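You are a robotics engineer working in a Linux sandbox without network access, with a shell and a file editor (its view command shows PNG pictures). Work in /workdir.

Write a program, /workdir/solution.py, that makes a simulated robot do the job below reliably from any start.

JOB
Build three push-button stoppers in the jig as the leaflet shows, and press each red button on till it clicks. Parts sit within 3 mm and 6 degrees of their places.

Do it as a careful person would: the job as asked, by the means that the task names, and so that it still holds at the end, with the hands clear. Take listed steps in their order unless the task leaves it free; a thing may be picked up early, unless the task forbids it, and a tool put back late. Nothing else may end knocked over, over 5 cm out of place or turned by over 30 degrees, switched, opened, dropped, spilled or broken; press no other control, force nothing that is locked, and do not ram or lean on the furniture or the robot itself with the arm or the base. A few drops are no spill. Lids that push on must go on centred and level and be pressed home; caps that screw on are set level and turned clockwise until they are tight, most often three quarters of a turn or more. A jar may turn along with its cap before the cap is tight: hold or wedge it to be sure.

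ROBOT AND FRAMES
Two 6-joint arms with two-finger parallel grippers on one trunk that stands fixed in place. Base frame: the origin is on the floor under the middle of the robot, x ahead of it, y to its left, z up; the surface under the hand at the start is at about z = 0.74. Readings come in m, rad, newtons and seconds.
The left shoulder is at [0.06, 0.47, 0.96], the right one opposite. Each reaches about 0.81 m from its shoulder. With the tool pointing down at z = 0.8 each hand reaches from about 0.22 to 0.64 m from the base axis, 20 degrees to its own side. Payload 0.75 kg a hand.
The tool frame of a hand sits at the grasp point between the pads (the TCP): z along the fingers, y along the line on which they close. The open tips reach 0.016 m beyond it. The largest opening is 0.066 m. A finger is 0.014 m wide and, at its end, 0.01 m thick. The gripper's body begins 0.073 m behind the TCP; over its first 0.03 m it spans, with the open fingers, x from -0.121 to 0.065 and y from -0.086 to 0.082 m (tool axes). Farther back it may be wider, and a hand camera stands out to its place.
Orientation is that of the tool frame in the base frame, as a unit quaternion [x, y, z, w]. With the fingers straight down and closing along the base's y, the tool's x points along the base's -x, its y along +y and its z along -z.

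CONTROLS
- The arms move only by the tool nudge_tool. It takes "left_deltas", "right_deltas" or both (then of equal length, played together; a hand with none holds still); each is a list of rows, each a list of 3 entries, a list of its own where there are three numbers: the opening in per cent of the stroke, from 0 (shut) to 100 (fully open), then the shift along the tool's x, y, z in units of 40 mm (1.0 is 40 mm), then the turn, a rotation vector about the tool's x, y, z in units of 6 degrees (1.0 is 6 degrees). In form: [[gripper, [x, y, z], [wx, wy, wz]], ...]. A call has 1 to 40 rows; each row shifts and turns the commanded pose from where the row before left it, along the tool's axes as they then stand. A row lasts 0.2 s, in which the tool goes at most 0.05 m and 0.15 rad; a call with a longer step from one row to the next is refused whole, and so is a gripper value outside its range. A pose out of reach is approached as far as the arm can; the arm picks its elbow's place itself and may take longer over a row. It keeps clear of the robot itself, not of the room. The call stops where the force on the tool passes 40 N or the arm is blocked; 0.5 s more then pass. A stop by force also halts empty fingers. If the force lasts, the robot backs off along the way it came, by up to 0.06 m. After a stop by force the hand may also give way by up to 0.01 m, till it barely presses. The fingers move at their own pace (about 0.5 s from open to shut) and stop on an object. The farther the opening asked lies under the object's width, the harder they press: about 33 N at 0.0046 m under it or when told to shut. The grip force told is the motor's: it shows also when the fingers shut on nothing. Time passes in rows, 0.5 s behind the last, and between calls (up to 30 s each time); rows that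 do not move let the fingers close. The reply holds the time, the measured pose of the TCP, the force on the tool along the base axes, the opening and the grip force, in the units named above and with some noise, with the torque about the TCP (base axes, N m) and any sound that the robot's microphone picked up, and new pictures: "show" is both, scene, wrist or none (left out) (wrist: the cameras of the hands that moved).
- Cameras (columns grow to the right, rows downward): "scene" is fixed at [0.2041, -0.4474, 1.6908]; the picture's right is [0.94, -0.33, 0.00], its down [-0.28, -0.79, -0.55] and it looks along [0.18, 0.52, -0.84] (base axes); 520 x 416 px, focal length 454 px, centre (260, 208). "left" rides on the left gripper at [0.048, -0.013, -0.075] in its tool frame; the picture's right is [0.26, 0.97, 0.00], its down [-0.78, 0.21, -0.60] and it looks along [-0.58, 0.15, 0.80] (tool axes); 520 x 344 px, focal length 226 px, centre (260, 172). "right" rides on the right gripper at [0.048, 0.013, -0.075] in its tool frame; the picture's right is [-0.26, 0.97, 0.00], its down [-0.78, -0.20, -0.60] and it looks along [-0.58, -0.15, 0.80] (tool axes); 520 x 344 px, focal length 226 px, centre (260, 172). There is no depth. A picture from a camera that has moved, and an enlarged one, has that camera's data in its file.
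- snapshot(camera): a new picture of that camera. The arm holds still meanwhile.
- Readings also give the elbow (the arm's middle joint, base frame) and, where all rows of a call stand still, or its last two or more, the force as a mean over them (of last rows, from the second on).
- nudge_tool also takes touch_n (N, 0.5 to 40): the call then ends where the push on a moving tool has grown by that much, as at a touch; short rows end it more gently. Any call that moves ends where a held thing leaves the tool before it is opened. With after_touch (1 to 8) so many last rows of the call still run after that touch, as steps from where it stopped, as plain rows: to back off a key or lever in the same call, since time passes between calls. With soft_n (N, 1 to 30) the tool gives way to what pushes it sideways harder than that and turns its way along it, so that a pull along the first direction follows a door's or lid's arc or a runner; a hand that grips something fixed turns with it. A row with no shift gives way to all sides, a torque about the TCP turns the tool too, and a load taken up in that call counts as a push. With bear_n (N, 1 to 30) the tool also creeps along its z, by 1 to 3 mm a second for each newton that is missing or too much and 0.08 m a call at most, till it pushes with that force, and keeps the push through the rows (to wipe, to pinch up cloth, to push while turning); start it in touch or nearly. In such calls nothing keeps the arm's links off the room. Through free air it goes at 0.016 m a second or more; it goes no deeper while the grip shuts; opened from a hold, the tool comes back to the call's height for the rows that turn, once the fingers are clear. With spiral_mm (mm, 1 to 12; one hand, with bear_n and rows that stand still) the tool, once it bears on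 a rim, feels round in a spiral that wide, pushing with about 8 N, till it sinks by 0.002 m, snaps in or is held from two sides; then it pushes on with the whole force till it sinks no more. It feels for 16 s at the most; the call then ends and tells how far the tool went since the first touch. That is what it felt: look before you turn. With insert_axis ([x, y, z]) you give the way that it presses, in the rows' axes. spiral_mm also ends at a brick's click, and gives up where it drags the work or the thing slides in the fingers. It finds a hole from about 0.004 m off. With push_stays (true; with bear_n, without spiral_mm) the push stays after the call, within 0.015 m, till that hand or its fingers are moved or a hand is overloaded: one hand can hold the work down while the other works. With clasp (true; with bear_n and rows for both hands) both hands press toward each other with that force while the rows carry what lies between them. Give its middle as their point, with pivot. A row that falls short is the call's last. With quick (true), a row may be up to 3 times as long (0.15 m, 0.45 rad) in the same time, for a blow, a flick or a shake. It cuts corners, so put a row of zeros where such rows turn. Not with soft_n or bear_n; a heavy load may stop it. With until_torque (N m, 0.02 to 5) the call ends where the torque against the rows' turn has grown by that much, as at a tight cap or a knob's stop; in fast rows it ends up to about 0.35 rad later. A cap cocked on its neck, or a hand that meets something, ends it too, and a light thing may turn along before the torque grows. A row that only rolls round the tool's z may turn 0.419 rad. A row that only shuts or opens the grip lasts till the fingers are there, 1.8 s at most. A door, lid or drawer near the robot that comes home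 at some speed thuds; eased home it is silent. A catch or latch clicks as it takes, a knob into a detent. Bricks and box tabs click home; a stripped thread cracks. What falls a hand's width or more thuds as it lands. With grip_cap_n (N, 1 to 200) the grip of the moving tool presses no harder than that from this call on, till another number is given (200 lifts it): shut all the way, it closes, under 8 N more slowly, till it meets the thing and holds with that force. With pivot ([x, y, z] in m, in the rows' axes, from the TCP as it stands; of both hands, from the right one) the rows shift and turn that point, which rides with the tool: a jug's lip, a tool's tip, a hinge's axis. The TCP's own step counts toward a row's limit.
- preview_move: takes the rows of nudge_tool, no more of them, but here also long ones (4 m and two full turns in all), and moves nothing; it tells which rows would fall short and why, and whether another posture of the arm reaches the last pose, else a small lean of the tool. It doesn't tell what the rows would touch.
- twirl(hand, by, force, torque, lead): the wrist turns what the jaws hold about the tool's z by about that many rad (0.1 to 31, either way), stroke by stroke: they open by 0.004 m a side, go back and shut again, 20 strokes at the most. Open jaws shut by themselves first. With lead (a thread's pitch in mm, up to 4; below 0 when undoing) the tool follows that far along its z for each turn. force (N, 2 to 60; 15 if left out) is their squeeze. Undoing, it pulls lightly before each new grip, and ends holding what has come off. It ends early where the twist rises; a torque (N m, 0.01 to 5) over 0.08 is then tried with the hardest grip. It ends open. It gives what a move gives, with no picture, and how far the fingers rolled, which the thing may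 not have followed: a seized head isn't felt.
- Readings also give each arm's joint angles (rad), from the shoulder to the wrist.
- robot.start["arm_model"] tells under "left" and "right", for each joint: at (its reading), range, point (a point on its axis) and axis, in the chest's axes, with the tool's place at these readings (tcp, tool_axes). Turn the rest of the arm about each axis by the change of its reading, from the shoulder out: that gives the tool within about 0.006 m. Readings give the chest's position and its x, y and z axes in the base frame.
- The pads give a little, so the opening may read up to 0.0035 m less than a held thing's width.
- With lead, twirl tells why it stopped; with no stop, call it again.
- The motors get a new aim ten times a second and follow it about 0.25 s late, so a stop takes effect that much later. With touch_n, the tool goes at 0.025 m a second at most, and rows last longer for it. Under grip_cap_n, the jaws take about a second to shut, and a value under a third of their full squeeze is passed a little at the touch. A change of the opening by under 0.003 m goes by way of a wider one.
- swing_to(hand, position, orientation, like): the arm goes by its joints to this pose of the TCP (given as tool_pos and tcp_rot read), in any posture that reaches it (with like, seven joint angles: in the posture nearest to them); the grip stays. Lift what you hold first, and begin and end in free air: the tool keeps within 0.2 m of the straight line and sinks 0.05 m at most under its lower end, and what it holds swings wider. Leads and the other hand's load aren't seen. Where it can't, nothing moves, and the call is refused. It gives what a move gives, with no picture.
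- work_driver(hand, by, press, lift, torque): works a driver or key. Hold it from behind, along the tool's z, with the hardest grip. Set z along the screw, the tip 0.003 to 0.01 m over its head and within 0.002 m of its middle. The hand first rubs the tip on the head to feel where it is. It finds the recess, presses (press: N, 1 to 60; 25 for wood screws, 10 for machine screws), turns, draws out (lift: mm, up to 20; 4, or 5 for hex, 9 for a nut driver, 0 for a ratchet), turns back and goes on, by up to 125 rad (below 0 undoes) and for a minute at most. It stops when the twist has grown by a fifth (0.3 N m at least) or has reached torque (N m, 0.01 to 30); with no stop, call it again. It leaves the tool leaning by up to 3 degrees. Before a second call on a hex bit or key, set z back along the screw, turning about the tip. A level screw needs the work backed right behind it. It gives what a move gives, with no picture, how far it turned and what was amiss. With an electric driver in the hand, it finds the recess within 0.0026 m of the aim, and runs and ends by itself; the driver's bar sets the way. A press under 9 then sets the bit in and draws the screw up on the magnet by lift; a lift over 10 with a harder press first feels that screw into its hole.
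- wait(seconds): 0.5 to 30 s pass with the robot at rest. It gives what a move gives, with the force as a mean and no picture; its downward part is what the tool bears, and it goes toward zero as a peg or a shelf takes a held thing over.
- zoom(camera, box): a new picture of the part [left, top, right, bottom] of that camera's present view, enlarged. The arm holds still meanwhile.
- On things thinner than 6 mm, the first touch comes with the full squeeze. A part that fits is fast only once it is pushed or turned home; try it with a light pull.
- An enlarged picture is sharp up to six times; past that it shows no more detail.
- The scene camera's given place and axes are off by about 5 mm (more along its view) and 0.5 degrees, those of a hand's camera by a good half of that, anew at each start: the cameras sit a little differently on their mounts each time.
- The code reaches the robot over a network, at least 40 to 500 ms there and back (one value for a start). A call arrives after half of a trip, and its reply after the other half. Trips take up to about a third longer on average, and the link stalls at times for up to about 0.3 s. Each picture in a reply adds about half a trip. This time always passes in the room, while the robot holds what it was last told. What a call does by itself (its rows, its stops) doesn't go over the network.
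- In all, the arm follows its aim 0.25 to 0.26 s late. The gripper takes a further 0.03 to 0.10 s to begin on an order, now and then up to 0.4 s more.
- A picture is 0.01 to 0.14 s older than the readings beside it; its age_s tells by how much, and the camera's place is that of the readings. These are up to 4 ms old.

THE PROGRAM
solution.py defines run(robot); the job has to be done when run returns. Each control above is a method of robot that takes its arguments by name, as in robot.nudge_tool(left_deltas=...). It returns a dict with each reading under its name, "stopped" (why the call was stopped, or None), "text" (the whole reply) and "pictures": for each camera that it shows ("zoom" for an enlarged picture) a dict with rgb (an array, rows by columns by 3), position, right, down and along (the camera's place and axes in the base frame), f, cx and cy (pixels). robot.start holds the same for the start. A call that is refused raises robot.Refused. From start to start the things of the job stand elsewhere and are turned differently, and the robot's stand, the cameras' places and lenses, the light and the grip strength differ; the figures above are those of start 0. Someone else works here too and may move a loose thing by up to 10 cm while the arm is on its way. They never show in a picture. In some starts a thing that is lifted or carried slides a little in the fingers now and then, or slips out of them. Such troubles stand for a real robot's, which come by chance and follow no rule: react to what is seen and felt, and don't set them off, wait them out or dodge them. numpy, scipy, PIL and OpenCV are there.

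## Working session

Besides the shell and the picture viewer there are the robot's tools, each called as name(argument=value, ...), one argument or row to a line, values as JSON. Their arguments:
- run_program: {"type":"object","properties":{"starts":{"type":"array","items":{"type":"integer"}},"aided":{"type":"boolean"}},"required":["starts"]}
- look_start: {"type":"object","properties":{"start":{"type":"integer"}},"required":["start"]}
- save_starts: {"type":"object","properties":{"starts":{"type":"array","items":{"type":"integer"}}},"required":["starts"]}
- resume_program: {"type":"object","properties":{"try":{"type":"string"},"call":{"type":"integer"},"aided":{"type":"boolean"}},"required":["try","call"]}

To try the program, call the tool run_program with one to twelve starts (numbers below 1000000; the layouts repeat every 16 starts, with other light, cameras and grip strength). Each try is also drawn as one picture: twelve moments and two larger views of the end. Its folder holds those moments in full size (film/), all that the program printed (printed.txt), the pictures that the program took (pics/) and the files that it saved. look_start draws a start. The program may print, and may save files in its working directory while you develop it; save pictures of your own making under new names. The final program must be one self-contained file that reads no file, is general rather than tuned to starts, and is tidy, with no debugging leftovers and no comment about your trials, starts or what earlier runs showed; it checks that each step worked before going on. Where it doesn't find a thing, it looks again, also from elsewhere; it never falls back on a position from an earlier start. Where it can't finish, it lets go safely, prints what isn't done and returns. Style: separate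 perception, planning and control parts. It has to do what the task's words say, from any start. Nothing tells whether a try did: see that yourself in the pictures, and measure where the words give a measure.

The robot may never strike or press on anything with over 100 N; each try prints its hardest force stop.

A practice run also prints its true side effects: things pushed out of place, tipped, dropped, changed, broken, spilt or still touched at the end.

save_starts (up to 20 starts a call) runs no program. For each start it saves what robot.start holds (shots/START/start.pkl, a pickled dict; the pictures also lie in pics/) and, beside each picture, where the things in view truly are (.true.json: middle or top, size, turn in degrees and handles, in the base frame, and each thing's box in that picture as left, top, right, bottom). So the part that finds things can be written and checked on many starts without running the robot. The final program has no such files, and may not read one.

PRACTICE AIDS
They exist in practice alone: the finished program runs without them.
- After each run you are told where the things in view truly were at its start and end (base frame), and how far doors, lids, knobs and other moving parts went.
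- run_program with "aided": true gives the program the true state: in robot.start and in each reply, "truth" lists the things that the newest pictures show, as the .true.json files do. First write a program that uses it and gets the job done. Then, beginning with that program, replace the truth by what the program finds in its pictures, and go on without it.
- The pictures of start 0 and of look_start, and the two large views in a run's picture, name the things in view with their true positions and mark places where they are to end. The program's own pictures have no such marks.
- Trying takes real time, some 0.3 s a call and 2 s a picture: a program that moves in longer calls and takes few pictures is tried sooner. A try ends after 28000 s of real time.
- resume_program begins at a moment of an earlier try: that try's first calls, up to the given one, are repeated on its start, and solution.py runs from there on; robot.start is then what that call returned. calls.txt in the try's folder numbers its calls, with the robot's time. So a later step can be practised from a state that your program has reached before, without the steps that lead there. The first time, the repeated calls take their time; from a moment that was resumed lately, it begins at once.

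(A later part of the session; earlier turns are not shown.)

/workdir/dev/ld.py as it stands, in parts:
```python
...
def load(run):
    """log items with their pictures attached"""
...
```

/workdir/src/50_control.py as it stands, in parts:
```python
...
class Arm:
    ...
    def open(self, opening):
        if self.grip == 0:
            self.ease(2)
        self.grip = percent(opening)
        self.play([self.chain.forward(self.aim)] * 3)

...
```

run_program(
  starts=[88,89,90,91,92,93,94,95,96,97],
)

```text
start 88: the program ran to its end; ended at 745 s after 423 calls; force stops 0; side effects: none; picture: runs/039_start88/film.png
truly, at the start (base frame, m): stopper valve middle [0.299, 0.335, 0.765], turned -7.0 degrees; valve seal middle [0.543, 0.415, 0.746], turned -176.0 degrees; stopper body middle [0.272, 0.14, 0.76], turned 150.0 degrees; button spring middle [0.312, 0.037, 0.751], turned 153.0 degrees; stopper valve middle [0.455, 0.241, 0.765], turned 17.0 degrees; valve seal middle [0.494, 0.009, 0.746], turned 49.0 degrees; stopper body middle [0.597, -0.146, 0.76], turned -12.0 degrees; button spring middle [0.28, -0.262, 0.751], turned 179.0 degrees; stopper valve middle [0.487, 0.099, 0.765], turned -102.0 degrees; valve seal middle [0.453, 0.309, 0.746], turned 84.0 degrees; stopper body middle [0.585, 0.032, 0.76], turned 179.0 degrees; button spring middle [0.579, -0.025, 0.751], turned 164.0 degrees; push button middle [0.386, -0.327, 0.746], turned -42.0 degrees; push button middle [0.343, -0.171, 0.746], turned -71.0 degrees; push button middle [0.546, -0.259, 0.746], turned -101.0 degrees; blue handled key middle [0.54, 0.595, 0.779], turned 0.0 degrees
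truly, at the end (base frame, m): valve seal middle [0.389, 0.04, 0.764], turned 138.0 degrees; stopper body middle [0.39, 0.126, 0.781], turned 145.0 degrees; stopper body middle [0.389, 0.04, 0.781], turned 13.0 degrees; valve seal middle [0.39, 0.126, 0.764], turned 60.0 degrees; stopper body middle [0.389, -0.045, 0.781], turned 162.0 degrees; button spring middle [0.389, 0.125, 0.786], turned 158.0 degrees; push button middle [0.39, -0.045, 0.804], turned -14.0 degrees; push button middle [0.39, 0.04, 0.804], turned -61.0 degrees; push button middle [0.39, 0.126, 0.804], turned -89.0 degrees; ribbed pressure screw middle [0.325, 0.615, 0.753], turned -90.0 degrees; blue handled key middle [0.54, 0.595, 0.779], turned 0.0 degrees; screw base middle [0.37, 0.74, 0.758], turned -90.0 degrees; silvered liner middle [0.54, 0.73, 0.829], turned 90.0 degrees
All three stoppers are built and clicked.

start 89: the program ran to its end; ended at 1045 s after 492 calls; force stops 0; side effects: none; picture: runs/039_start89/film.png
truly, at the start (base frame, m): stopper valve middle [0.478, 0.144, 0.765], turned -2.0 degrees; valve seal middle [0.54, 0.254, 0.746], turned -32.0 degrees; stopper body middle [0.584, -0.245, 0.76], turned 99.0 degrees; button spring middle [0.359, 0.001, 0.751], turned -14.0 degrees; stopper valve middle [0.377, 0.126, 0.765], turned -27.0 degrees; valve seal middle [0.455, 0.259, 0.746], turned -10.0 degrees; stopper body middle [0.55, 0.094, 0.76], turned 92.0 degrees; button spring middle [0.611, -0.069, 0.751], turned 162.0 degrees; stopper valve middle [0.534, -0.088, 0.765], turned 102.0 degrees; valve seal middle [0.372, 0.268, 0.746], turned 51.0 degrees; stopper body middle [0.39, -0.251, 0.76], turned 5.0 degrees; button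 spring middle [0.449, -0.256, 0.751], turned 79.0 degrees; push button middle [0.35, -0.329, 0.746], turned -164.0 degrees; push button middle [0.409, -0.417, 0.746], turned 39.0 degrees; push button middle [0.603, -0.125, 0.746], turned 106.0 degrees
truly, at the end (base frame, m): valve seal middle [0.44, -0.061, 0.764], turned -78.0 degrees; stopper body middle [0.441, -0.06, 0.781], turned 123.0 degrees; stopper valve middle [0.441, 0.026, 0.779], turned -37.0 degrees; stopper body middle [0.441, 0.025, 0.781], turned 80.0 degrees; button spring middle [0.44, 0.025, 0.786], turned 179.0 degrees; stopper body middle [0.44, -0.145, 0.781], turned 12.0 degrees; push button middle [0.441, -0.06, 0.804], turned -143.0 degrees; push button middle [0.441, -0.145, 0.804], turned 72.0 degrees; push button middle [0.441, 0.026, 0.804], turned 126.0 degrees; ribbed pressure screw middle [0.375, 0.515, 0.753], turned -90.0 degrees; screw base middle [0.42, 0.64, 0.758], turned -90.0 degrees; silvered liner middle [0.59, 0.63, 0.829], turned 90.0 degrees; blue handled key middle [0.59, 0.495, 0.779], turned 0.0 degrees; parts block middle [0.352, 0.83, 0.746], turned -90.0 degrees
Setback: a valve is not where it was.
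All three stoppers are built and clicked.

start 90: the program ran to its end; ended at 841 s after 427 calls; force stops 0; side effects: none; picture: runs/039_start90/film.png
truly, at the start (base frame, m): stopper valve middle [0.341, 0.061, 0.765], turned -159.0 degrees; valve seal middle [0.529, 0.181, 0.746], turned 81.0 degrees; stopper body middle [0.568, 0.055, 0.76], turned 98.0 degrees; button spring middle [0.487, -0.272, 0.751], turned -69.0 degrees; stopper valve middle [0.444, 0.187, 0.765], turned -99.0 degrees; valve seal middle [0.343, -0.019, 0.746], turned 165.0 degrees; stopper body middle [0.633, 0.203, 0.76], turned 48.0 degrees; button spring middle [0.333, -0.181, 0.751], turned 178.0 degrees; stopper valve middle [0.486, 0.368, 0.765], turned -110.0 degrees; valve seal middle [0.344, 0.212, 0.746], turned -91.0 degrees; stopper body middle [0.535, -0.172, 0.76], turned 64.0 degrees; button spring middle [0.62, -0.133, 0.751], turned -136.0 degrees; push button middle [0.562, -0.09, 0.746], turned 85.0 degrees; push button middle [0.458, -0.364, 0.746], turned 7.0 degrees; push button middle [0.414, -0.205, 0.746], turned 35.0 degrees
truly, at the end (base frame, m): valve seal middle [0.44, -0.009, 0.764], turned 61.0 degrees; stopper body middle [0.439, 0.075, 0.781], turned 91.0 degrees; stopper body middle [0.44, -0.009, 0.781], turned 21.0 degrees; stopper valve middle [0.44, 0.075, 0.779], turned -145.0 degrees; stopper body middle [0.44, -0.096, 0.781], turned 75.0 degrees; button spring middle [0.439, 0.073, 0.786], turned -113.0 degrees; push button middle [0.44, 0.075, 0.804], turned 89.0 degrees; push button middle [0.441, -0.095, 0.804], turned 36.0 degrees; push button middle [0.44, -0.009, 0.804], turned 48.0 degrees; ribbed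 pressure screw middle [0.375, 0.565, 0.753], turned -90.0 degrees; screw base middle [0.42, 0.69, 0.758], turned -90.0 degrees; blue handled key middle [0.59, 0.545, 0.779], turned 0.0 degrees; silvered liner middle [0.59, 0.68, 0.829], turned 90.0 degrees
All three stoppers are built and clicked.

start 91: the program ran to its end; ended at 782 s after 416 calls; force stops 0; side effects: none; picture: runs/039_start91/film.png
truly, at the start (base frame, m): stopper valve middle [0.541, 0.138, 0.765], turned 98.0 degrees; valve seal middle [0.446, 0.271, 0.746], turned -103.0 degrees; stopper body middle [0.64, 0.105, 0.76], turned -45.0 degrees; button spring middle [0.375, -0.257, 0.751], turned 173.0 degrees; stopper valve middle [0.333, -0.041, 0.765], turned -99.0 degrees; valve seal middle [0.356, 0.216, 0.746], turned -44.0 degrees; stopper body middle [0.607, -0.315, 0.76], turned 146.0 degrees; button spring middle [0.362, -0.114, 0.751], turned -172.0 degrees; stopper valve middle [0.588, 0.221, 0.765], turned 26.0 degrees; valve seal middle [0.515, -0.033, 0.746], turned 36.0 degrees; stopper body middle [0.586, -0.123, 0.76], turned -34.0 degrees; button spring middle [0.418, -0.35, 0.751], turned 169.0 degrees; push button middle [0.423, -0.258, 0.746], turned -37.0 degrees; push button middle [0.342, -0.207, 0.746], turned 122.0 degrees; push button middle [0.348, -0.365, 0.746], turned -105.0 degrees
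truly, at the end (base frame, m): stopper valve middle [0.44, 0.025, 0.779], turned 82.0 degrees; valve seal middle [0.44, -0.059, 0.764], turned -99.0 degrees; stopper body middle [0.44, -0.059, 0.781], turned -67.0 degrees; stopper body middle [0.44, -0.146, 0.781], turned 174.0 degrees; button spring middle [0.44, 0.024, 0.786], turned -126.0 degrees; stopper body middle [0.44, 0.025, 0.781], turned -17.0 degrees; push button middle [0.44, 0.025, 0.804], turned -46.0 degrees; push button middle [0.44, -0.059, 0.804], turned 126.0 degrees; push button middle [0.441, -0.145, 0.804], turned -85.0 degrees; screw base middle [0.42, 0.64, 0.758], turned -90.0 degrees; silvered liner middle [0.59, 0.63, 0.829], turned 90.0 degrees; blue handled key middle [0.59, 0.495, 0.779], turned 0.0 degrees
All three stoppers are built and clicked.

start 92: the program ran to its end; ended at 893 s after 485 calls; force stops 0; side effects: none; picture: runs/039_start92/film.png
truly, at the start (base frame, m): stopper valve middle [0.335, 0.158, 0.765], turned 62.0 degrees; valve seal middle [0.376, 0.361, 0.746], turned -42.0 degrees; stopper body middle [0.481, 0.254, 0.76], turned 124.0 degrees; button spring middle [0.544, -0.076, 0.751], turned 87.0 degrees; stopper valve middle [0.31, 0.062, 0.765], turned -63.0 degrees; valve seal middle [0.436, 0.139, 0.746], turned -19.0 degrees; stopper body middle [0.514, 0.04, 0.76], turned 107.0 degrees; button spring middle [0.286, -0.146, 0.751], turned -155.0 degrees; stopper valve middle [0.533, 0.132, 0.765], turned 4.0 degrees; valve seal middle [0.252, 0.338, 0.746], turned -148.0 degrees; stopper body middle [0.547, -0.254, 0.76], turned 1.0 degrees; button spring middle [0.397, -0.327, 0.751], turned -68.0 degrees; push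 button middle [0.583, -0.414, 0.746], turned -132.0 degrees; push button middle [0.521, -0.129, 0.746], turned 18.0 degrees; push button middle [0.449, -0.24, 0.746], turned -135.0 degrees
truly, at the end (base frame, m): valve seal middle [0.39, 0.026, 0.764], turned -75.0 degrees; stopper body middle [0.389, 0.026, 0.781], turned 98.0 degrees; button spring middle [0.389, 0.026, 0.786], turned 104.0 degrees; stopper body middle [0.391, -0.06, 0.781], turned 92.0 degrees; stopper body middle [0.39, -0.146, 0.781], turned 22.0 degrees; push button middle [0.391, -0.06, 0.804], turned -86.0 degrees; push button middle [0.39, 0.026, 0.804], turned 38.0 degrees; push button middle [0.39, -0.145, 0.804], turned -135.0 degrees; ribbed pressure screw middle [0.325, 0.515, 0.753], turned -90.0 degrees; screw base middle [0.37, 0.64, 0.758], turned -90.0 degrees; silvered liner middle [0.54, 0.63, 0.829], turned 90.0 degrees; blue handled key middle [0.54, 0.495, 0.779], turned 0.0 degrees; parts block middle [0.302, 0.83, 0.746], turned -90.0 degrees
Setback: a valve is not where it was.
All three stoppers are built and clicked.

start 93: the program ran to its end; ended at 950 s after 543 calls; force stops 0; side effects: none; picture: runs/039_start93/film.png
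truly, at the start (base frame, m): stopper valve middle [0.421, 0.362, 0.765], turned -53.0 degrees; valve seal middle [0.402, 0.286, 0.746], turned 0.0 degrees; stopper body middle [0.51, 0.058, 0.76], turned -33.0 degrees; button spring middle [0.459, -0.169, 0.751], turned -173.0 degrees; stopper valve middle [0.351, 0.195, 0.765], turned 163.0 degrees; valve seal middle [0.293, 0.107, 0.746], turned 140.0 degrees; stopper body middle [0.336, -0.286, 0.76], turned 59.0 degrees; button spring middle [0.509, -0.185, 0.751], turned 51.0 degrees; stopper valve middle [0.279, 0.191, 0.765], turned -84.0 degrees; valve seal middle [0.483, -0.035, 0.746], turned -83.0 degrees; stopper body middle [0.297, -0.124, 0.76], turned 51.0 degrees; button spring middle [0.475, -0.305, 0.751], turned -43.0 degrees; push button middle [0.291, 0.028, 0.746], turned 119.0 degrees; push button middle [0.422, -0.258, 0.746], turned 6.0 degrees; push button middle [0.596, -0.32, 0.746], turned 1.0 degrees; leaflet middle [0.737, -0.043, 0.873], turned -100.0 degrees
truly, at the end (base frame, m): stopper body middle [0.39, 0.026, 0.781], turned -44.0 degrees; button spring middle [0.392, -0.06, 0.786], turned -128.0 degrees; stopper body middle [0.39, -0.061, 0.781], turned 77.0 degrees; stopper body middle [0.391, -0.146, 0.781], turned 56.0 degrees; push button middle [0.39, 0.026, 0.804], turned 114.0 degrees; push button middle [0.391, -0.06, 0.804], turned 27.0 degrees; push button middle [0.391, -0.145, 0.804], turned 31.0 degrees; blue handled key middle [0.54, 0.495, 0.779], turned 0.0 degrees
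Setback: a seal has turned in the fingers.
Setback: there is no seal in the fingers.
All three stoppers are built and clicked.

start 94: the program ran to its end; ended at 807 s after 450 calls; force stops 0; side effects: none; picture: runs/039_start94/film.png
truly, at the start (base frame, m): stopper valve middle [0.274, 0.46, 0.765], turned 149.0 degrees; valve seal middle [0.54, 0.277, 0.746], turned 22.0 degrees; stopper body middle [0.314, 0.252, 0.76], turned -138.0 degrees; button spring middle [0.504, -0.087, 0.751], turned 104.0 degrees; stopper valve middle [0.314, 0.548, 0.765], turned 151.0 degrees; valve seal middle [0.493, 0.589, 0.746], turned -128.0 degrees; stopper body middle [0.478, 0.389, 0.76], turned -81.0 degrees; button spring middle [0.298, -0.147, 0.751], turned 60.0 degrees; stopper valve middle [0.541, 0.194, 0.765], turned -137.0 degrees; valve seal middle [0.44, 0.479, 0.746], turned -115.0 degrees; stopper body middle [0.633, 0.341, 0.76], turned 168.0 degrees; button spring middle [0.359, -0.107, 0.751], turned 1.0 degrees; push button middle [0.324, -0.046, 0.746], turned -29.0 degrees; push button middle [0.53, 0.032, 0.746], turned 64.0 degrees; push button middle [0.265, 0.118, 0.746], turned 158.0 degrees; ribbed pressure screw middle [0.325, 0.715, 0.753], turned -90.0 degrees
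truly, at the end (base frame, m): valve seal middle [0.39, 0.225, 0.764], turned 7.0 degrees; stopper body middle [0.39, 0.139, 0.781], turned -142.0 degrees; valve seal middle [0.391, 0.054, 0.764], turned 166.0 degrees; stopper body middle [0.39, 0.055, 0.781], turned -121.0 degrees; button spring middle [0.39, 0.139, 0.786], turned 100.0 degrees; stopper valve middle [0.39, 0.139, 0.779], turned -150.0 degrees; valve seal middle [0.39, 0.14, 0.764], turned -160.0 degrees; stopper body middle [0.39, 0.225, 0.781], turned 144.0 degrees; push button middle [0.391, 0.224, 0.804], turned -2.0 degrees; push button middle [0.39, 0.139, 0.804], turned 63.0 degrees; push button middle [0.391, 0.055, 0.804], turned 151.0 degrees; ribbed pressure screw middle [0.325, 0.715, 0.753], turned -90.0 degrees; blue handled key middle [0.54, 0.695, 0.779], turned 0.0 degrees; screw base middle [0.37, 0.84, 0.758], turned -90.0 degrees; silvered liner middle [0.54, 0.83, 0.829], turned 90.0 degrees
All three stoppers are built and clicked.

start 95: the program ran to its end; ended at 753 s after 423 calls; force stops 0; side effects: none; picture: runs/039_start95/film.png
truly, at the start (base frame, m): stopper valve middle [0.507, 0.115, 0.765], turned -61.0 degrees; valve seal middle [0.282, 0.025, 0.746], turned -173.0 degrees; stopper body middle [0.297, -0.109, 0.76], turned 114.0 degrees; button spring middle [0.587, 0.049, 0.751], turned -22.0 degrees; stopper valve middle [0.327, 0.249, 0.765], turned -175.0 degrees; valve seal middle [0.359, 0.174, 0.746], turned 47.0 degrees; stopper body middle [0.362, -0.288, 0.76], turned -168.0 degrees; button spring middle [0.475, -0.214, 0.751], turned 159.0 degrees; stopper valve middle [0.474, 0.19, 0.765], turned -3.0 degrees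; valve seal middle [0.589, 0.271, 0.746], turned 5.0 degrees; stopper body middle [0.513, -0.05, 0.76], turned -129.0 degrees; button spring middle [0.436, -0.359, 0.751], turned -98.0 degrees; push button middle [0.602, -0.158, 0.746], turned 99.0 degrees; push button middle [0.473, -0.432, 0.746], turned -33.0 degrees; push button middle [0.301, -0.203, 0.746], turned -6.0 degrees
truly, at the end (base frame, m): stopper valve middle [0.391, -0.145, 0.779], turned -70.0 degrees; stopper body middle [0.391, -0.145, 0.781], turned 117.0 degrees; button spring middle [0.391, 0.025, 0.786], turned -36.0 degrees; stopper body middle [0.391, -0.061, 0.781], turned -147.0 degrees; stopper valve middle [0.391, -0.06, 0.779], turned -27.0 degrees; valve seal middle [0.391, -0.06, 0.764], turned -32.0 degrees; stopper body middle [0.391, 0.025, 0.781], turned -115.0 degrees; push button middle [0.391, 0.025, 0.804], turned 126.0 degrees; push button middle [0.391, -0.145, 0.804], turned 7.0 degrees; push button middle [0.391, -0.06, 0.804], turned -3.0 degrees; ribbed pressure screw middle [0.325, 0.515, 0.753], turned -90.0 degrees; screw base middle [0.37, 0.64, 0.758], turned -90.0 degrees; silvered liner middle [0.54, 0.63, 0.829], turned 90.0 degrees; blue handled key middle [0.54, 0.495, 0.779], turned 0.0 degrees
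All three stoppers are built and clicked.

start 96: the program ran to its end; ended at 1166 s after 561 calls; force stops 0; side effects: none; picture: runs/039_start96/film.png
truly, at the start (base frame, m): stopper valve middle [0.337, 0.426, 0.765], turned 36.0 degrees; valve seal middle [0.517, 0.176, 0.746], turned -111.0 degrees; stopper body middle [0.41, 0.278, 0.76], turned 9.0 degrees; button spring middle [0.396, -0.154, 0.751], turned -143.0 degrees; stopper valve middle [0.608, 0.211, 0.765], turned -72.0 degrees; valve seal middle [0.664, 0.324, 0.746], turned 94.0 degrees; stopper body middle [0.345, -0.078, 0.76], turned -4.0 degrees; button spring middle [0.558, -0.066, 0.751], turned 16.0 degrees; stopper valve middle [0.603, 0.054, 0.765], turned 33.0 degrees; valve seal middle [0.494, 0.296, 0.746], turned -173.0 degrees; stopper body middle [0.623, -0.222, 0.76], turned 177.0 degrees; button spring middle [0.394, -0.24, 0.751], turned -16.0 degrees; push button middle [0.351, -0.162, 0.746], turned -99.0 degrees; push button middle [0.461, -0.225, 0.746], turned 172.0 degrees; push button middle [0.474, -0.301, 0.746], turned -73.0 degrees; ribbed pressure screw middle [0.375, 0.615, 0.753], turned -90.0 degrees
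truly, at the end (base frame, m): stopper body middle [0.44, 0.126, 0.781], turned -4.0 degrees; stopper body middle [0.44, 0.04, 0.781], turned 10.0 degrees; button spring middle [0.44, 0.126, 0.786], turned 21.0 degrees; stopper body middle [0.44, -0.046, 0.781], turned -158.0 degrees; push button middle [0.44, 0.126, 0.804], turned -178.0 degrees; push button middle [0.44, 0.04, 0.804], turned -166.0 degrees; ribbed pressure screw middle [0.375, 0.615, 0.753], turned -90.0 degrees; screw base middle [0.42, 0.74, 0.758], turned -90.0 degrees; blue handled key middle [0.59, 0.595, 0.779], turned 0.0 degrees; silvered liner middle [0.59, 0.73, 0.829], turned 90.0 degrees
Setback: a valve is not where it was.
Setback: there is no button in the fingers.
Setback: a button has turned in the fingers.
All three stoppers are built and clicked.

start 97: the program ran to its end; ended at 871 s after 422 calls; force stops 0; side effects: none; picture: runs/039_start97/film.png
truly, at the start (base frame, m): stopper valve middle [0.479, 0.325, 0.765], turned 140.0 degrees; valve seal middle [0.503, 0.127, 0.746], turned 171.0 degrees; stopper body middle [0.311, 0.159, 0.76], turned -26.0 degrees; button spring middle [0.465, -0.046, 0.751], turned -4.0 degrees; stopper valve middle [0.499, 0.039, 0.765], turned -38.0 degrees; valve seal middle [0.421, 0.18, 0.746], turned -168.0 degrees; stopper body middle [0.499, -0.131, 0.76], turned 119.0 degrees; button spring middle [0.281, -0.117, 0.751], turned -113.0 degrees; stopper valve middle [0.574, 0.068, 0.765], turned 108.0 degrees; valve seal middle [0.332, 0.31, 0.746], turned -133.0 degrees; stopper body middle [0.528, -0.382, 0.76], turned -159.0 degrees; button spring middle [0.271, -0.347, 0.751], turned -24.0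 degrees; push button middle [0.452, -0.289, 0.746], turned -95.0 degrees; push button middle [0.4, -0.426, 0.746], turned 117.0 degrees; push button middle [0.335, -0.307, 0.746], turned -124.0 degrees; blue handled key middle [0.54, 0.495, 0.779], turned 0.0 degrees
truly, at the end (base frame, m): stopper valve middle [0.389, 0.025, 0.779], turned 105.0 degrees; valve seal middle [0.391, -0.145, 0.764], turned 100.0 degrees; stopper body middle [0.389, 0.025, 0.781], turned -30.0 degrees; button spring middle [0.389, 0.025, 0.786], turned 36.0 degrees; valve seal middle [0.39, -0.06, 0.764], turned 172.0 degrees; stopper body middle [0.391, -0.145, 0.781], turned 124.0 degrees; stopper body middle [0.391, -0.06, 0.781], turned -119.0 degrees; push button middle [0.389, 0.025, 0.804], turned -63.0 degrees; push button middle [0.391, -0.06, 0.804], turned 161.0 degrees; push button middle [0.391, -0.145, 0.804], turned -110.0 degrees; ribbed pressure screw middle [0.325, 0.515, 0.753], turned -90.0 degrees; screw base middle [0.37, 0.64, 0.758], turned -90.0 degrees; silvered liner middle [0.54, 0.63, 0.829], turned 90.0 degrees; blue handled key middle [0.54, 0.495, 0.779], turned 0.0 degrees; parts block middle [0.302, 0.83, 0.746], turned -90.0 degrees
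All three stoppers are built and clicked.
```

View /workdir/runs/039_start96/film.png

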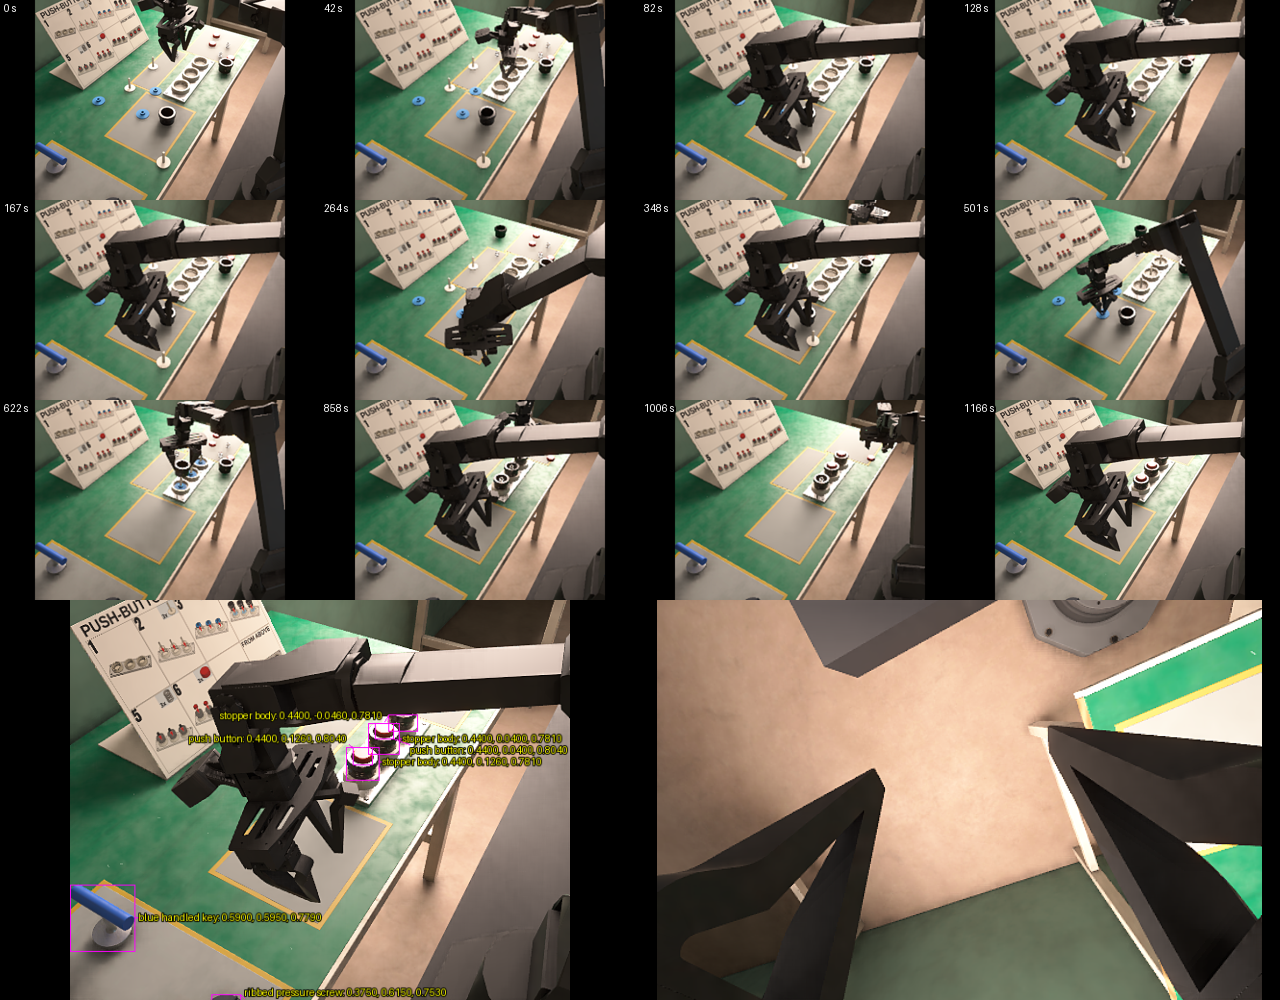

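```bash
cd /workdir; ls runs/039_start96 runs/039_start96/film; ls runs/039_start96/pics | tail -30 | tr '\n' ' '; tail -45 runs/039_start96/calls.txt | cut -c1-170
```

```text
runs/039_start96:
calls.txt
film
film.png
pics
printed.txt
solution.py

runs/039_start96/film:
00_0s.png
01_42s.png
02_82s.png
03_128s.png
04_167s.png
05_264s.png
06_348s.png
07_501s.png
08_622s.png
09_858s.png
10_1006s.png
11_1166s.png
565_left.json 565_left.png 567_left.json 567_left.png 569_left.json 569_left.png 571_left.json 571_left.png 573_left.json 573_left.png 576_right.json 576_right.png 578_right.json 578_right.png 580_right.json 580_right.png 582_right.json 582_right.png 584_right.json 584_right.png 586_right.json 586_right.png 591_zoom.json 591_zoom.png 596_zoom.json 596_zoom.png 601_zoom.json 601_zoom.png 604_zoom.json 604_zoom.png 517 1069.0 s snapshot
518 1072.0 s nudge_tool
519 1072.3 s snapshot
520 1074.6 s nudge_tool
521 1074.9 s snapshot
522 1077.7 s nudge_tool
523 1078.0 s snapshot
524 1082.0 s nudge_tool
525 1086.2 s nudge_tool
526 1086.5 s snapshot
527 1089.5 s nudge_tool
528 1089.8 s snapshot
529 1091.9 s nudge_tool
530 1092.3 s snapshot
531 1095.3 s nudge_tool
532 1095.6 s snapshot
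533 1098.4 s nudge_tool
534 1098.7 s snapshot
535 1101.1 s nudge_tool
536 1101.4 s snapshot
537 1119.8 s nudge_tool
538 1121.8 s nudge_tool
539 1122.8 s swing_to
540 1123.1 s zoom
541 1125.7 s nudge_tool
542 1126.9 s nudge_tool
543 1128.7 s nudge_tool
544 1131.0 s nudge_tool
545 1131.2 s zoom
546 1133.7 s nudge_tool
547 1142.7 s nudge_tool
548 1145.4 s nudge_tool
549 1146.4 s swing_to
550 1146.7 s zoom
551 1148.2 s nudge_tool
552 1150.0 s nudge_tool
553 1150.3 s zoom
554 1152.0 s nudge_tool
555 1153.2 s nudge_tool
556 1154.8 s nudge_tool
557 1156.0 s nudge_tool
558 1157.1 s nudge_tool
559 1158.8 s nudge_tool
560 1159.8 s swing_to
561 1166.2 s nudge_tool
```

```bash
cd /workdir && python3 - <<'E'
import cv2,numpy as np
d='runs/039_start96/'
a=cv2.imread(d+'film/10_1006s.png'); print(a.shape)
ims=[cv2.resize(a[int(a.shape[0]*.15):int(a.shape[0]*.55),int(a.shape[1]*.45):int(a.shape[1]*.85)],(520,344),interpolation=cv2.INTER_CUBIC)]+[cv2.resize(cv2.imread(d+'pics/%s.png'%n),(520,344)) for n in ('580_right','601_zoom','604_zoom')]
cv2.imwrite('tmp/a.png',np.vstack([np.hstack(ims[:2]),np.hstack(ims[2:])]))
E
```

```text
(400, 640, 3)
```

View /workdir/tmp/a.png

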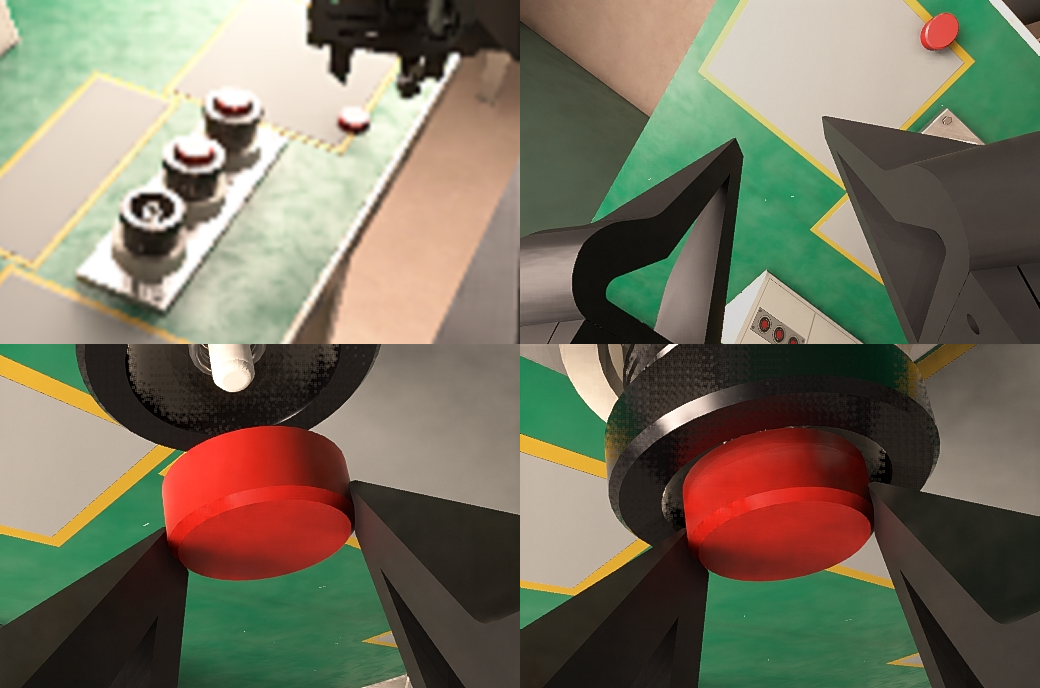

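```bash
cd /workdir; cat > tmp/f1.py <<'E'
"""zoom pictures just before each re-survey of an unlogged run"""
import sys,glob,cv2,numpy as np,os
rows=[]
for run in sys.argv[1:]:
    C=[l.split() for l in open(run+'/calls.txt') if l[0].isdigit()]; C=[(int(c[0]),float(c[1]),c[3]) for c in C]
    P=[c for c in C if c[2] in('zoom','snapshot')]; F=sorted(glob.glob(run+'/pics/*.png'))[-len(P):]
    first=True
    for i in range(8,len(P)-5):
        if all(p[2]=='snapshot' for p in P[i:i+6]) and all(p[2]=='zoom' for p in P[i-2:i]) and P[i][0]>90:
            print(run,[(p[0],p[1]) for p in P[i-6:i]])
            ims=[]
            for p,f in list(zip(P,F))[i-6:i]:
                im=cv2.resize(cv2.imread(f),(300,198),interpolation=cv2.INTER_AREA); cv2.putText(im,'%s c%d'%(run[-2:],p[0]),(4,14),0,.5,(0,255,255),1); ims.append(im)
            rows.append(np.hstack(ims))
cv2.imwrite('tmp/a.png',np.vstack(rows))
E
python3 tmp/f1.py runs/039_start89 runs/039_start92 runs/039_start93 runs/039_start96
```

```text
runs/039_start89 [(88, 234.7), (91, 249.6), (93, 258.5), (97, 285.0), (100, 290.9), (104, 303.0)]
runs/039_start92 [(83, 202.6), (85, 210.3), (87, 218.8), (91, 243.8), (94, 248.6), (98, 260.1)]
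runs/039_start93 [(162, 350.4), (166, 356.3), (169, 358.9), (172, 361.8), (176, 366.7), (179, 370.4)]
runs/039_start93 [(247, 512.5), (252, 518.6), (256, 523.2), (259, 525.8), (267, 533.7), (270, 539.5)]
runs/039_start96 [(83, 211.8), (85, 218.5), (87, 225.1), (91, 249.0), (94, 254.6), (98, 267.7)]
runs/039_start96 [(418, 861.2), (424, 874.5), (429, 881.9), (433, 889.0), (436, 892.6), (443, 913.1)]
runs/039_start96 [(481, 983.1), (485, 1007.4), (490, 1014.8), (494, 1025.8), (498, 1036.0), (501, 1040.6)]
```

View /workdir/tmp/a.png

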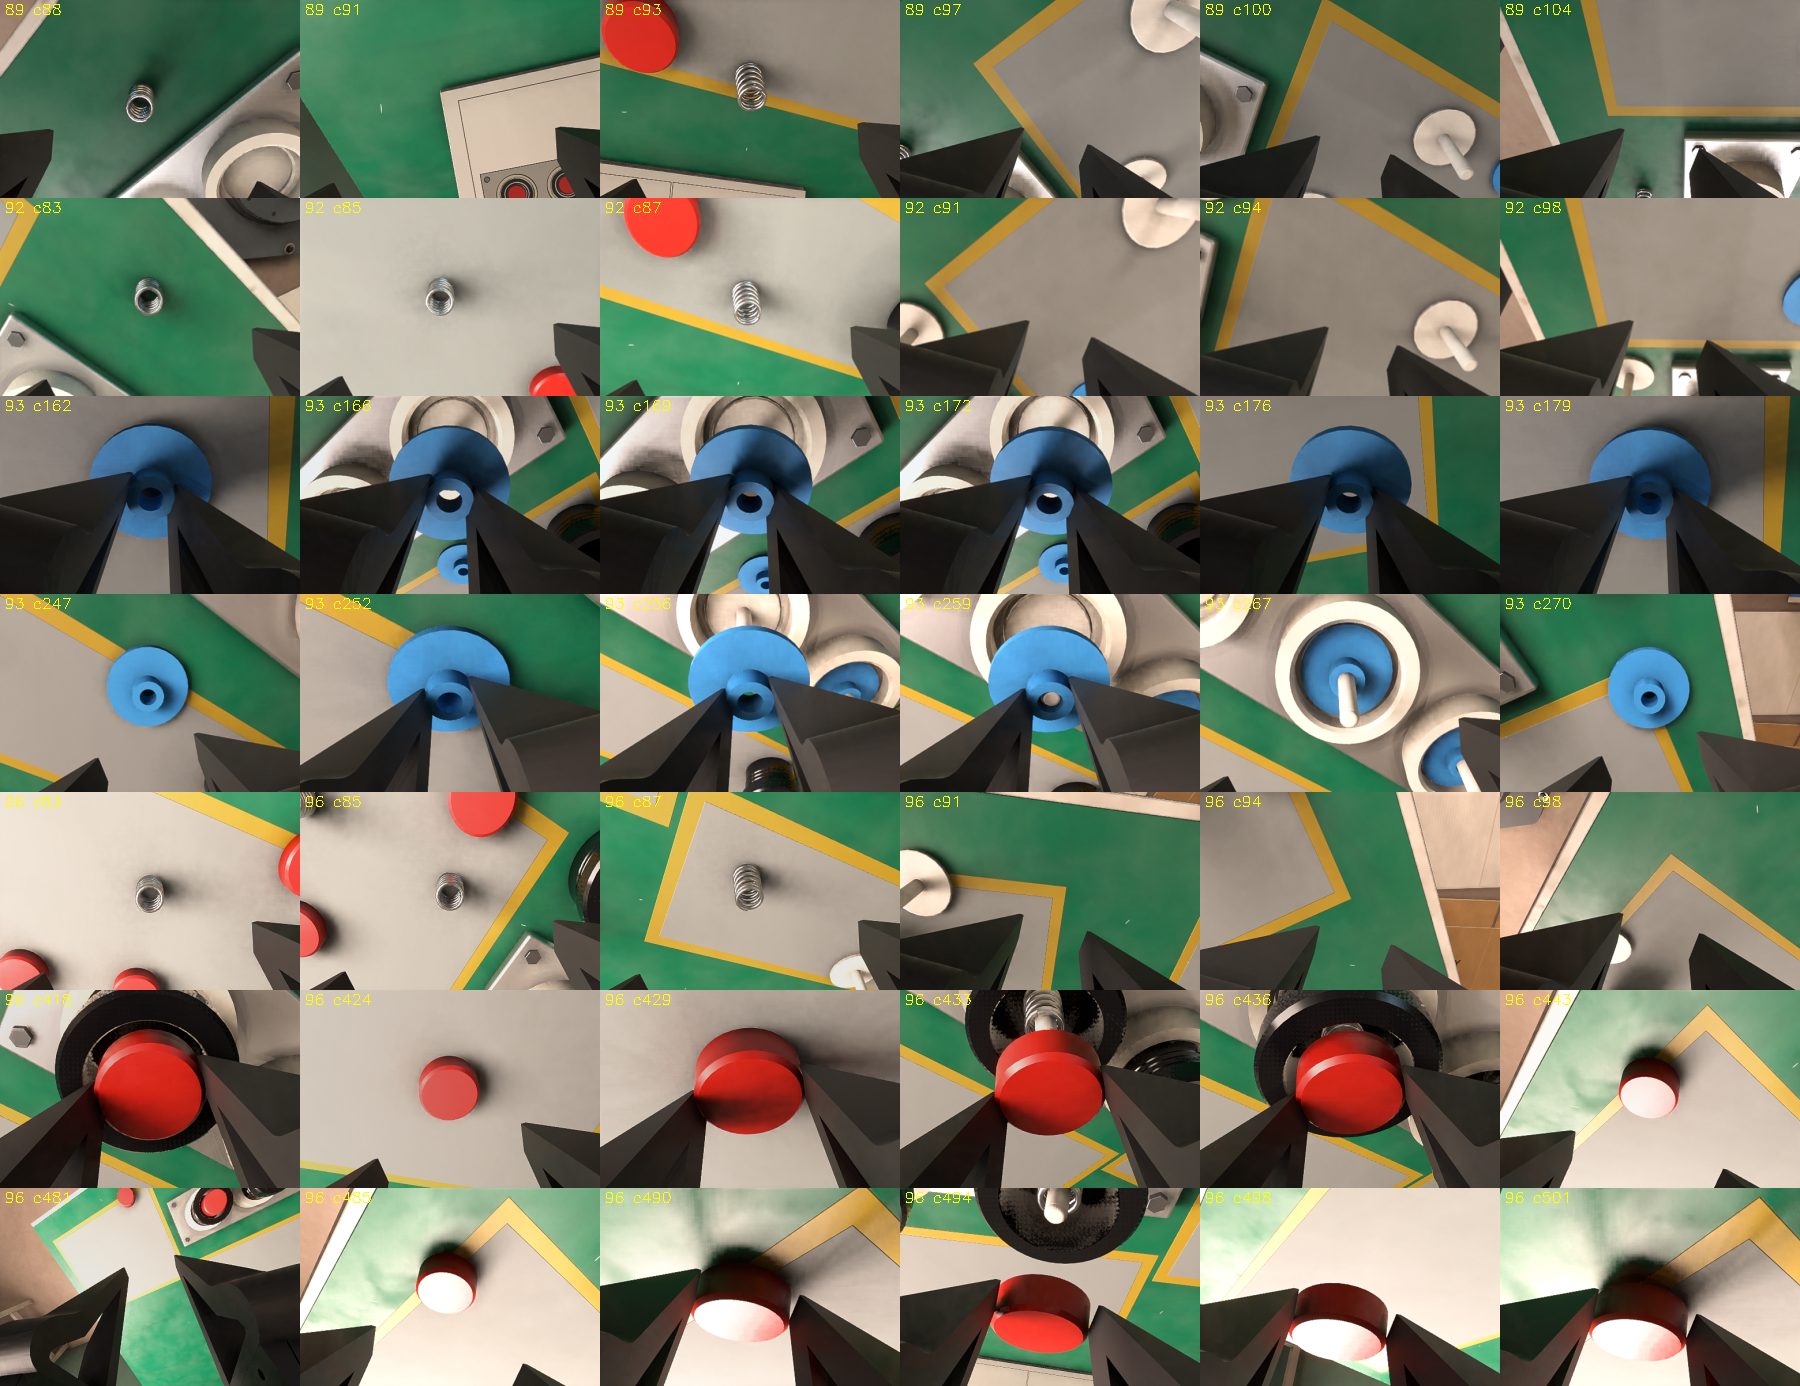

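```bash
cd /workdir && sed -n '/^44[0-9] /p;/^45[0-3] /p;/^48[3-9] /p;/^49[0-9] /p' runs/039_start96/calls.txt | tr '\n' ';'; cat > tmp/f2.py <<'E'
import sys,glob,cv2,numpy as np,json
run=sys.argv[1]
C=[l.split() for l in open(run+'/calls.txt') if l[0].isdigit()]; C=[(int(c[0]),float(c[1]),c[3]) for c in C]
P=[c for c in C if c[2] in('zoom','snapshot')]; F=sorted(glob.glob(run+'/pics/*.png'))[-len(P):]
M={p[0]:f for p,f in zip(P,F)}; ims=[]
for c in map(int,sys.argv[2:]):
    im=cv2.resize(cv2.imread(M[c]),(520,344)); cv2.putText(im,'c%d'%c,(4,14),0,.5,(0,255,255),1); ims.append(im)
    j=json.load(open(M[c][:-3]+'json')); print(c,{k:j[k] for k in j if k in('position','along','f','cx','cy')})
while len(ims)%3: ims.append(0*im)
cv2.imwrite('tmp/a.png',np.vstack([np.hstack(ims[i:i+3]) for i in range(0,len(ims),3)]))
E
echo; python3 tmp/f2.py runs/039_start96 443 485 540 490 494 545
```

```text
440 904.8 s nudge_tool;441 911.8 s nudge_tool;442 912.8 s swing_to;443 913.1 s zoom;444 914.9 s nudge_tool;445 916.1 s nudge_tool;446 918.0 s nudge_tool;447 920.2 s nudge_tool;448 921.4 s nudge_tool;449 923.0 s nudge_tool;450 924.8 s nudge_tool;451 926.5 s nudge_tool;452 927.5 s swing_to;453 935.6 s nudge_tool;483 1006.0 s nudge_tool;484 1007.1 s swing_to;485 1007.4 s zoom;486 1009.2 s nudge_tool;487 1010.4 s nudge_tool;488 1012.3 s nudge_tool;489 1014.5 s nudge_tool;490 1014.8 s zoom;491 1017.5 s nudge_tool;492 1024.5 s nudge_tool;493 1025.5 s swing_to;494 1025.8 s zoom;495 1027.6 s nudge_tool;496 1034.6 s nudge_tool;497 1035.7 s swing_to;498 1036.0 s zoom;499 1037.8 s nudge_tool;
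443 {'position': [0.2818, -0.0515, 0.8746], 'along': [0.5217, -0.7771, -0.352], 'f': 518.2, 'cx': 246.2, 'cy': 392.2}
485 {'position': [0.2821, -0.0535, 0.8742], 'along': [0.5208, -0.7764, -0.355], 'f': 519.9, 'cx': 246.2, 'cy': 387.1}
540 {'position': [0.442, -0.2716, 0.8658], 'along': [-0.6005, 0.7242, -0.339], 'f': 536.0, 'cx': 264.7, 'cy': 386.7}
490 {'position': [0.2966, -0.0854, 0.8016], 'along': [0.5275, -0.7768, -0.344], 'f': 546.5, 'cx': 244.3, 'cy': 283.3}
494 {'position': [0.3544, 0.1294, 0.8913], 'along': [0.9259, -0.0608, -0.3731], 'f': 543.5, 'cx': 243.2, 'cy': 300.7}
545 {'position': [0.4043, -0.2348, 0.7956], 'along': [-0.6021, 0.723, -0.3388], 'f': 564.8, 'cx': 262.5, 'cy': 273.2}
```

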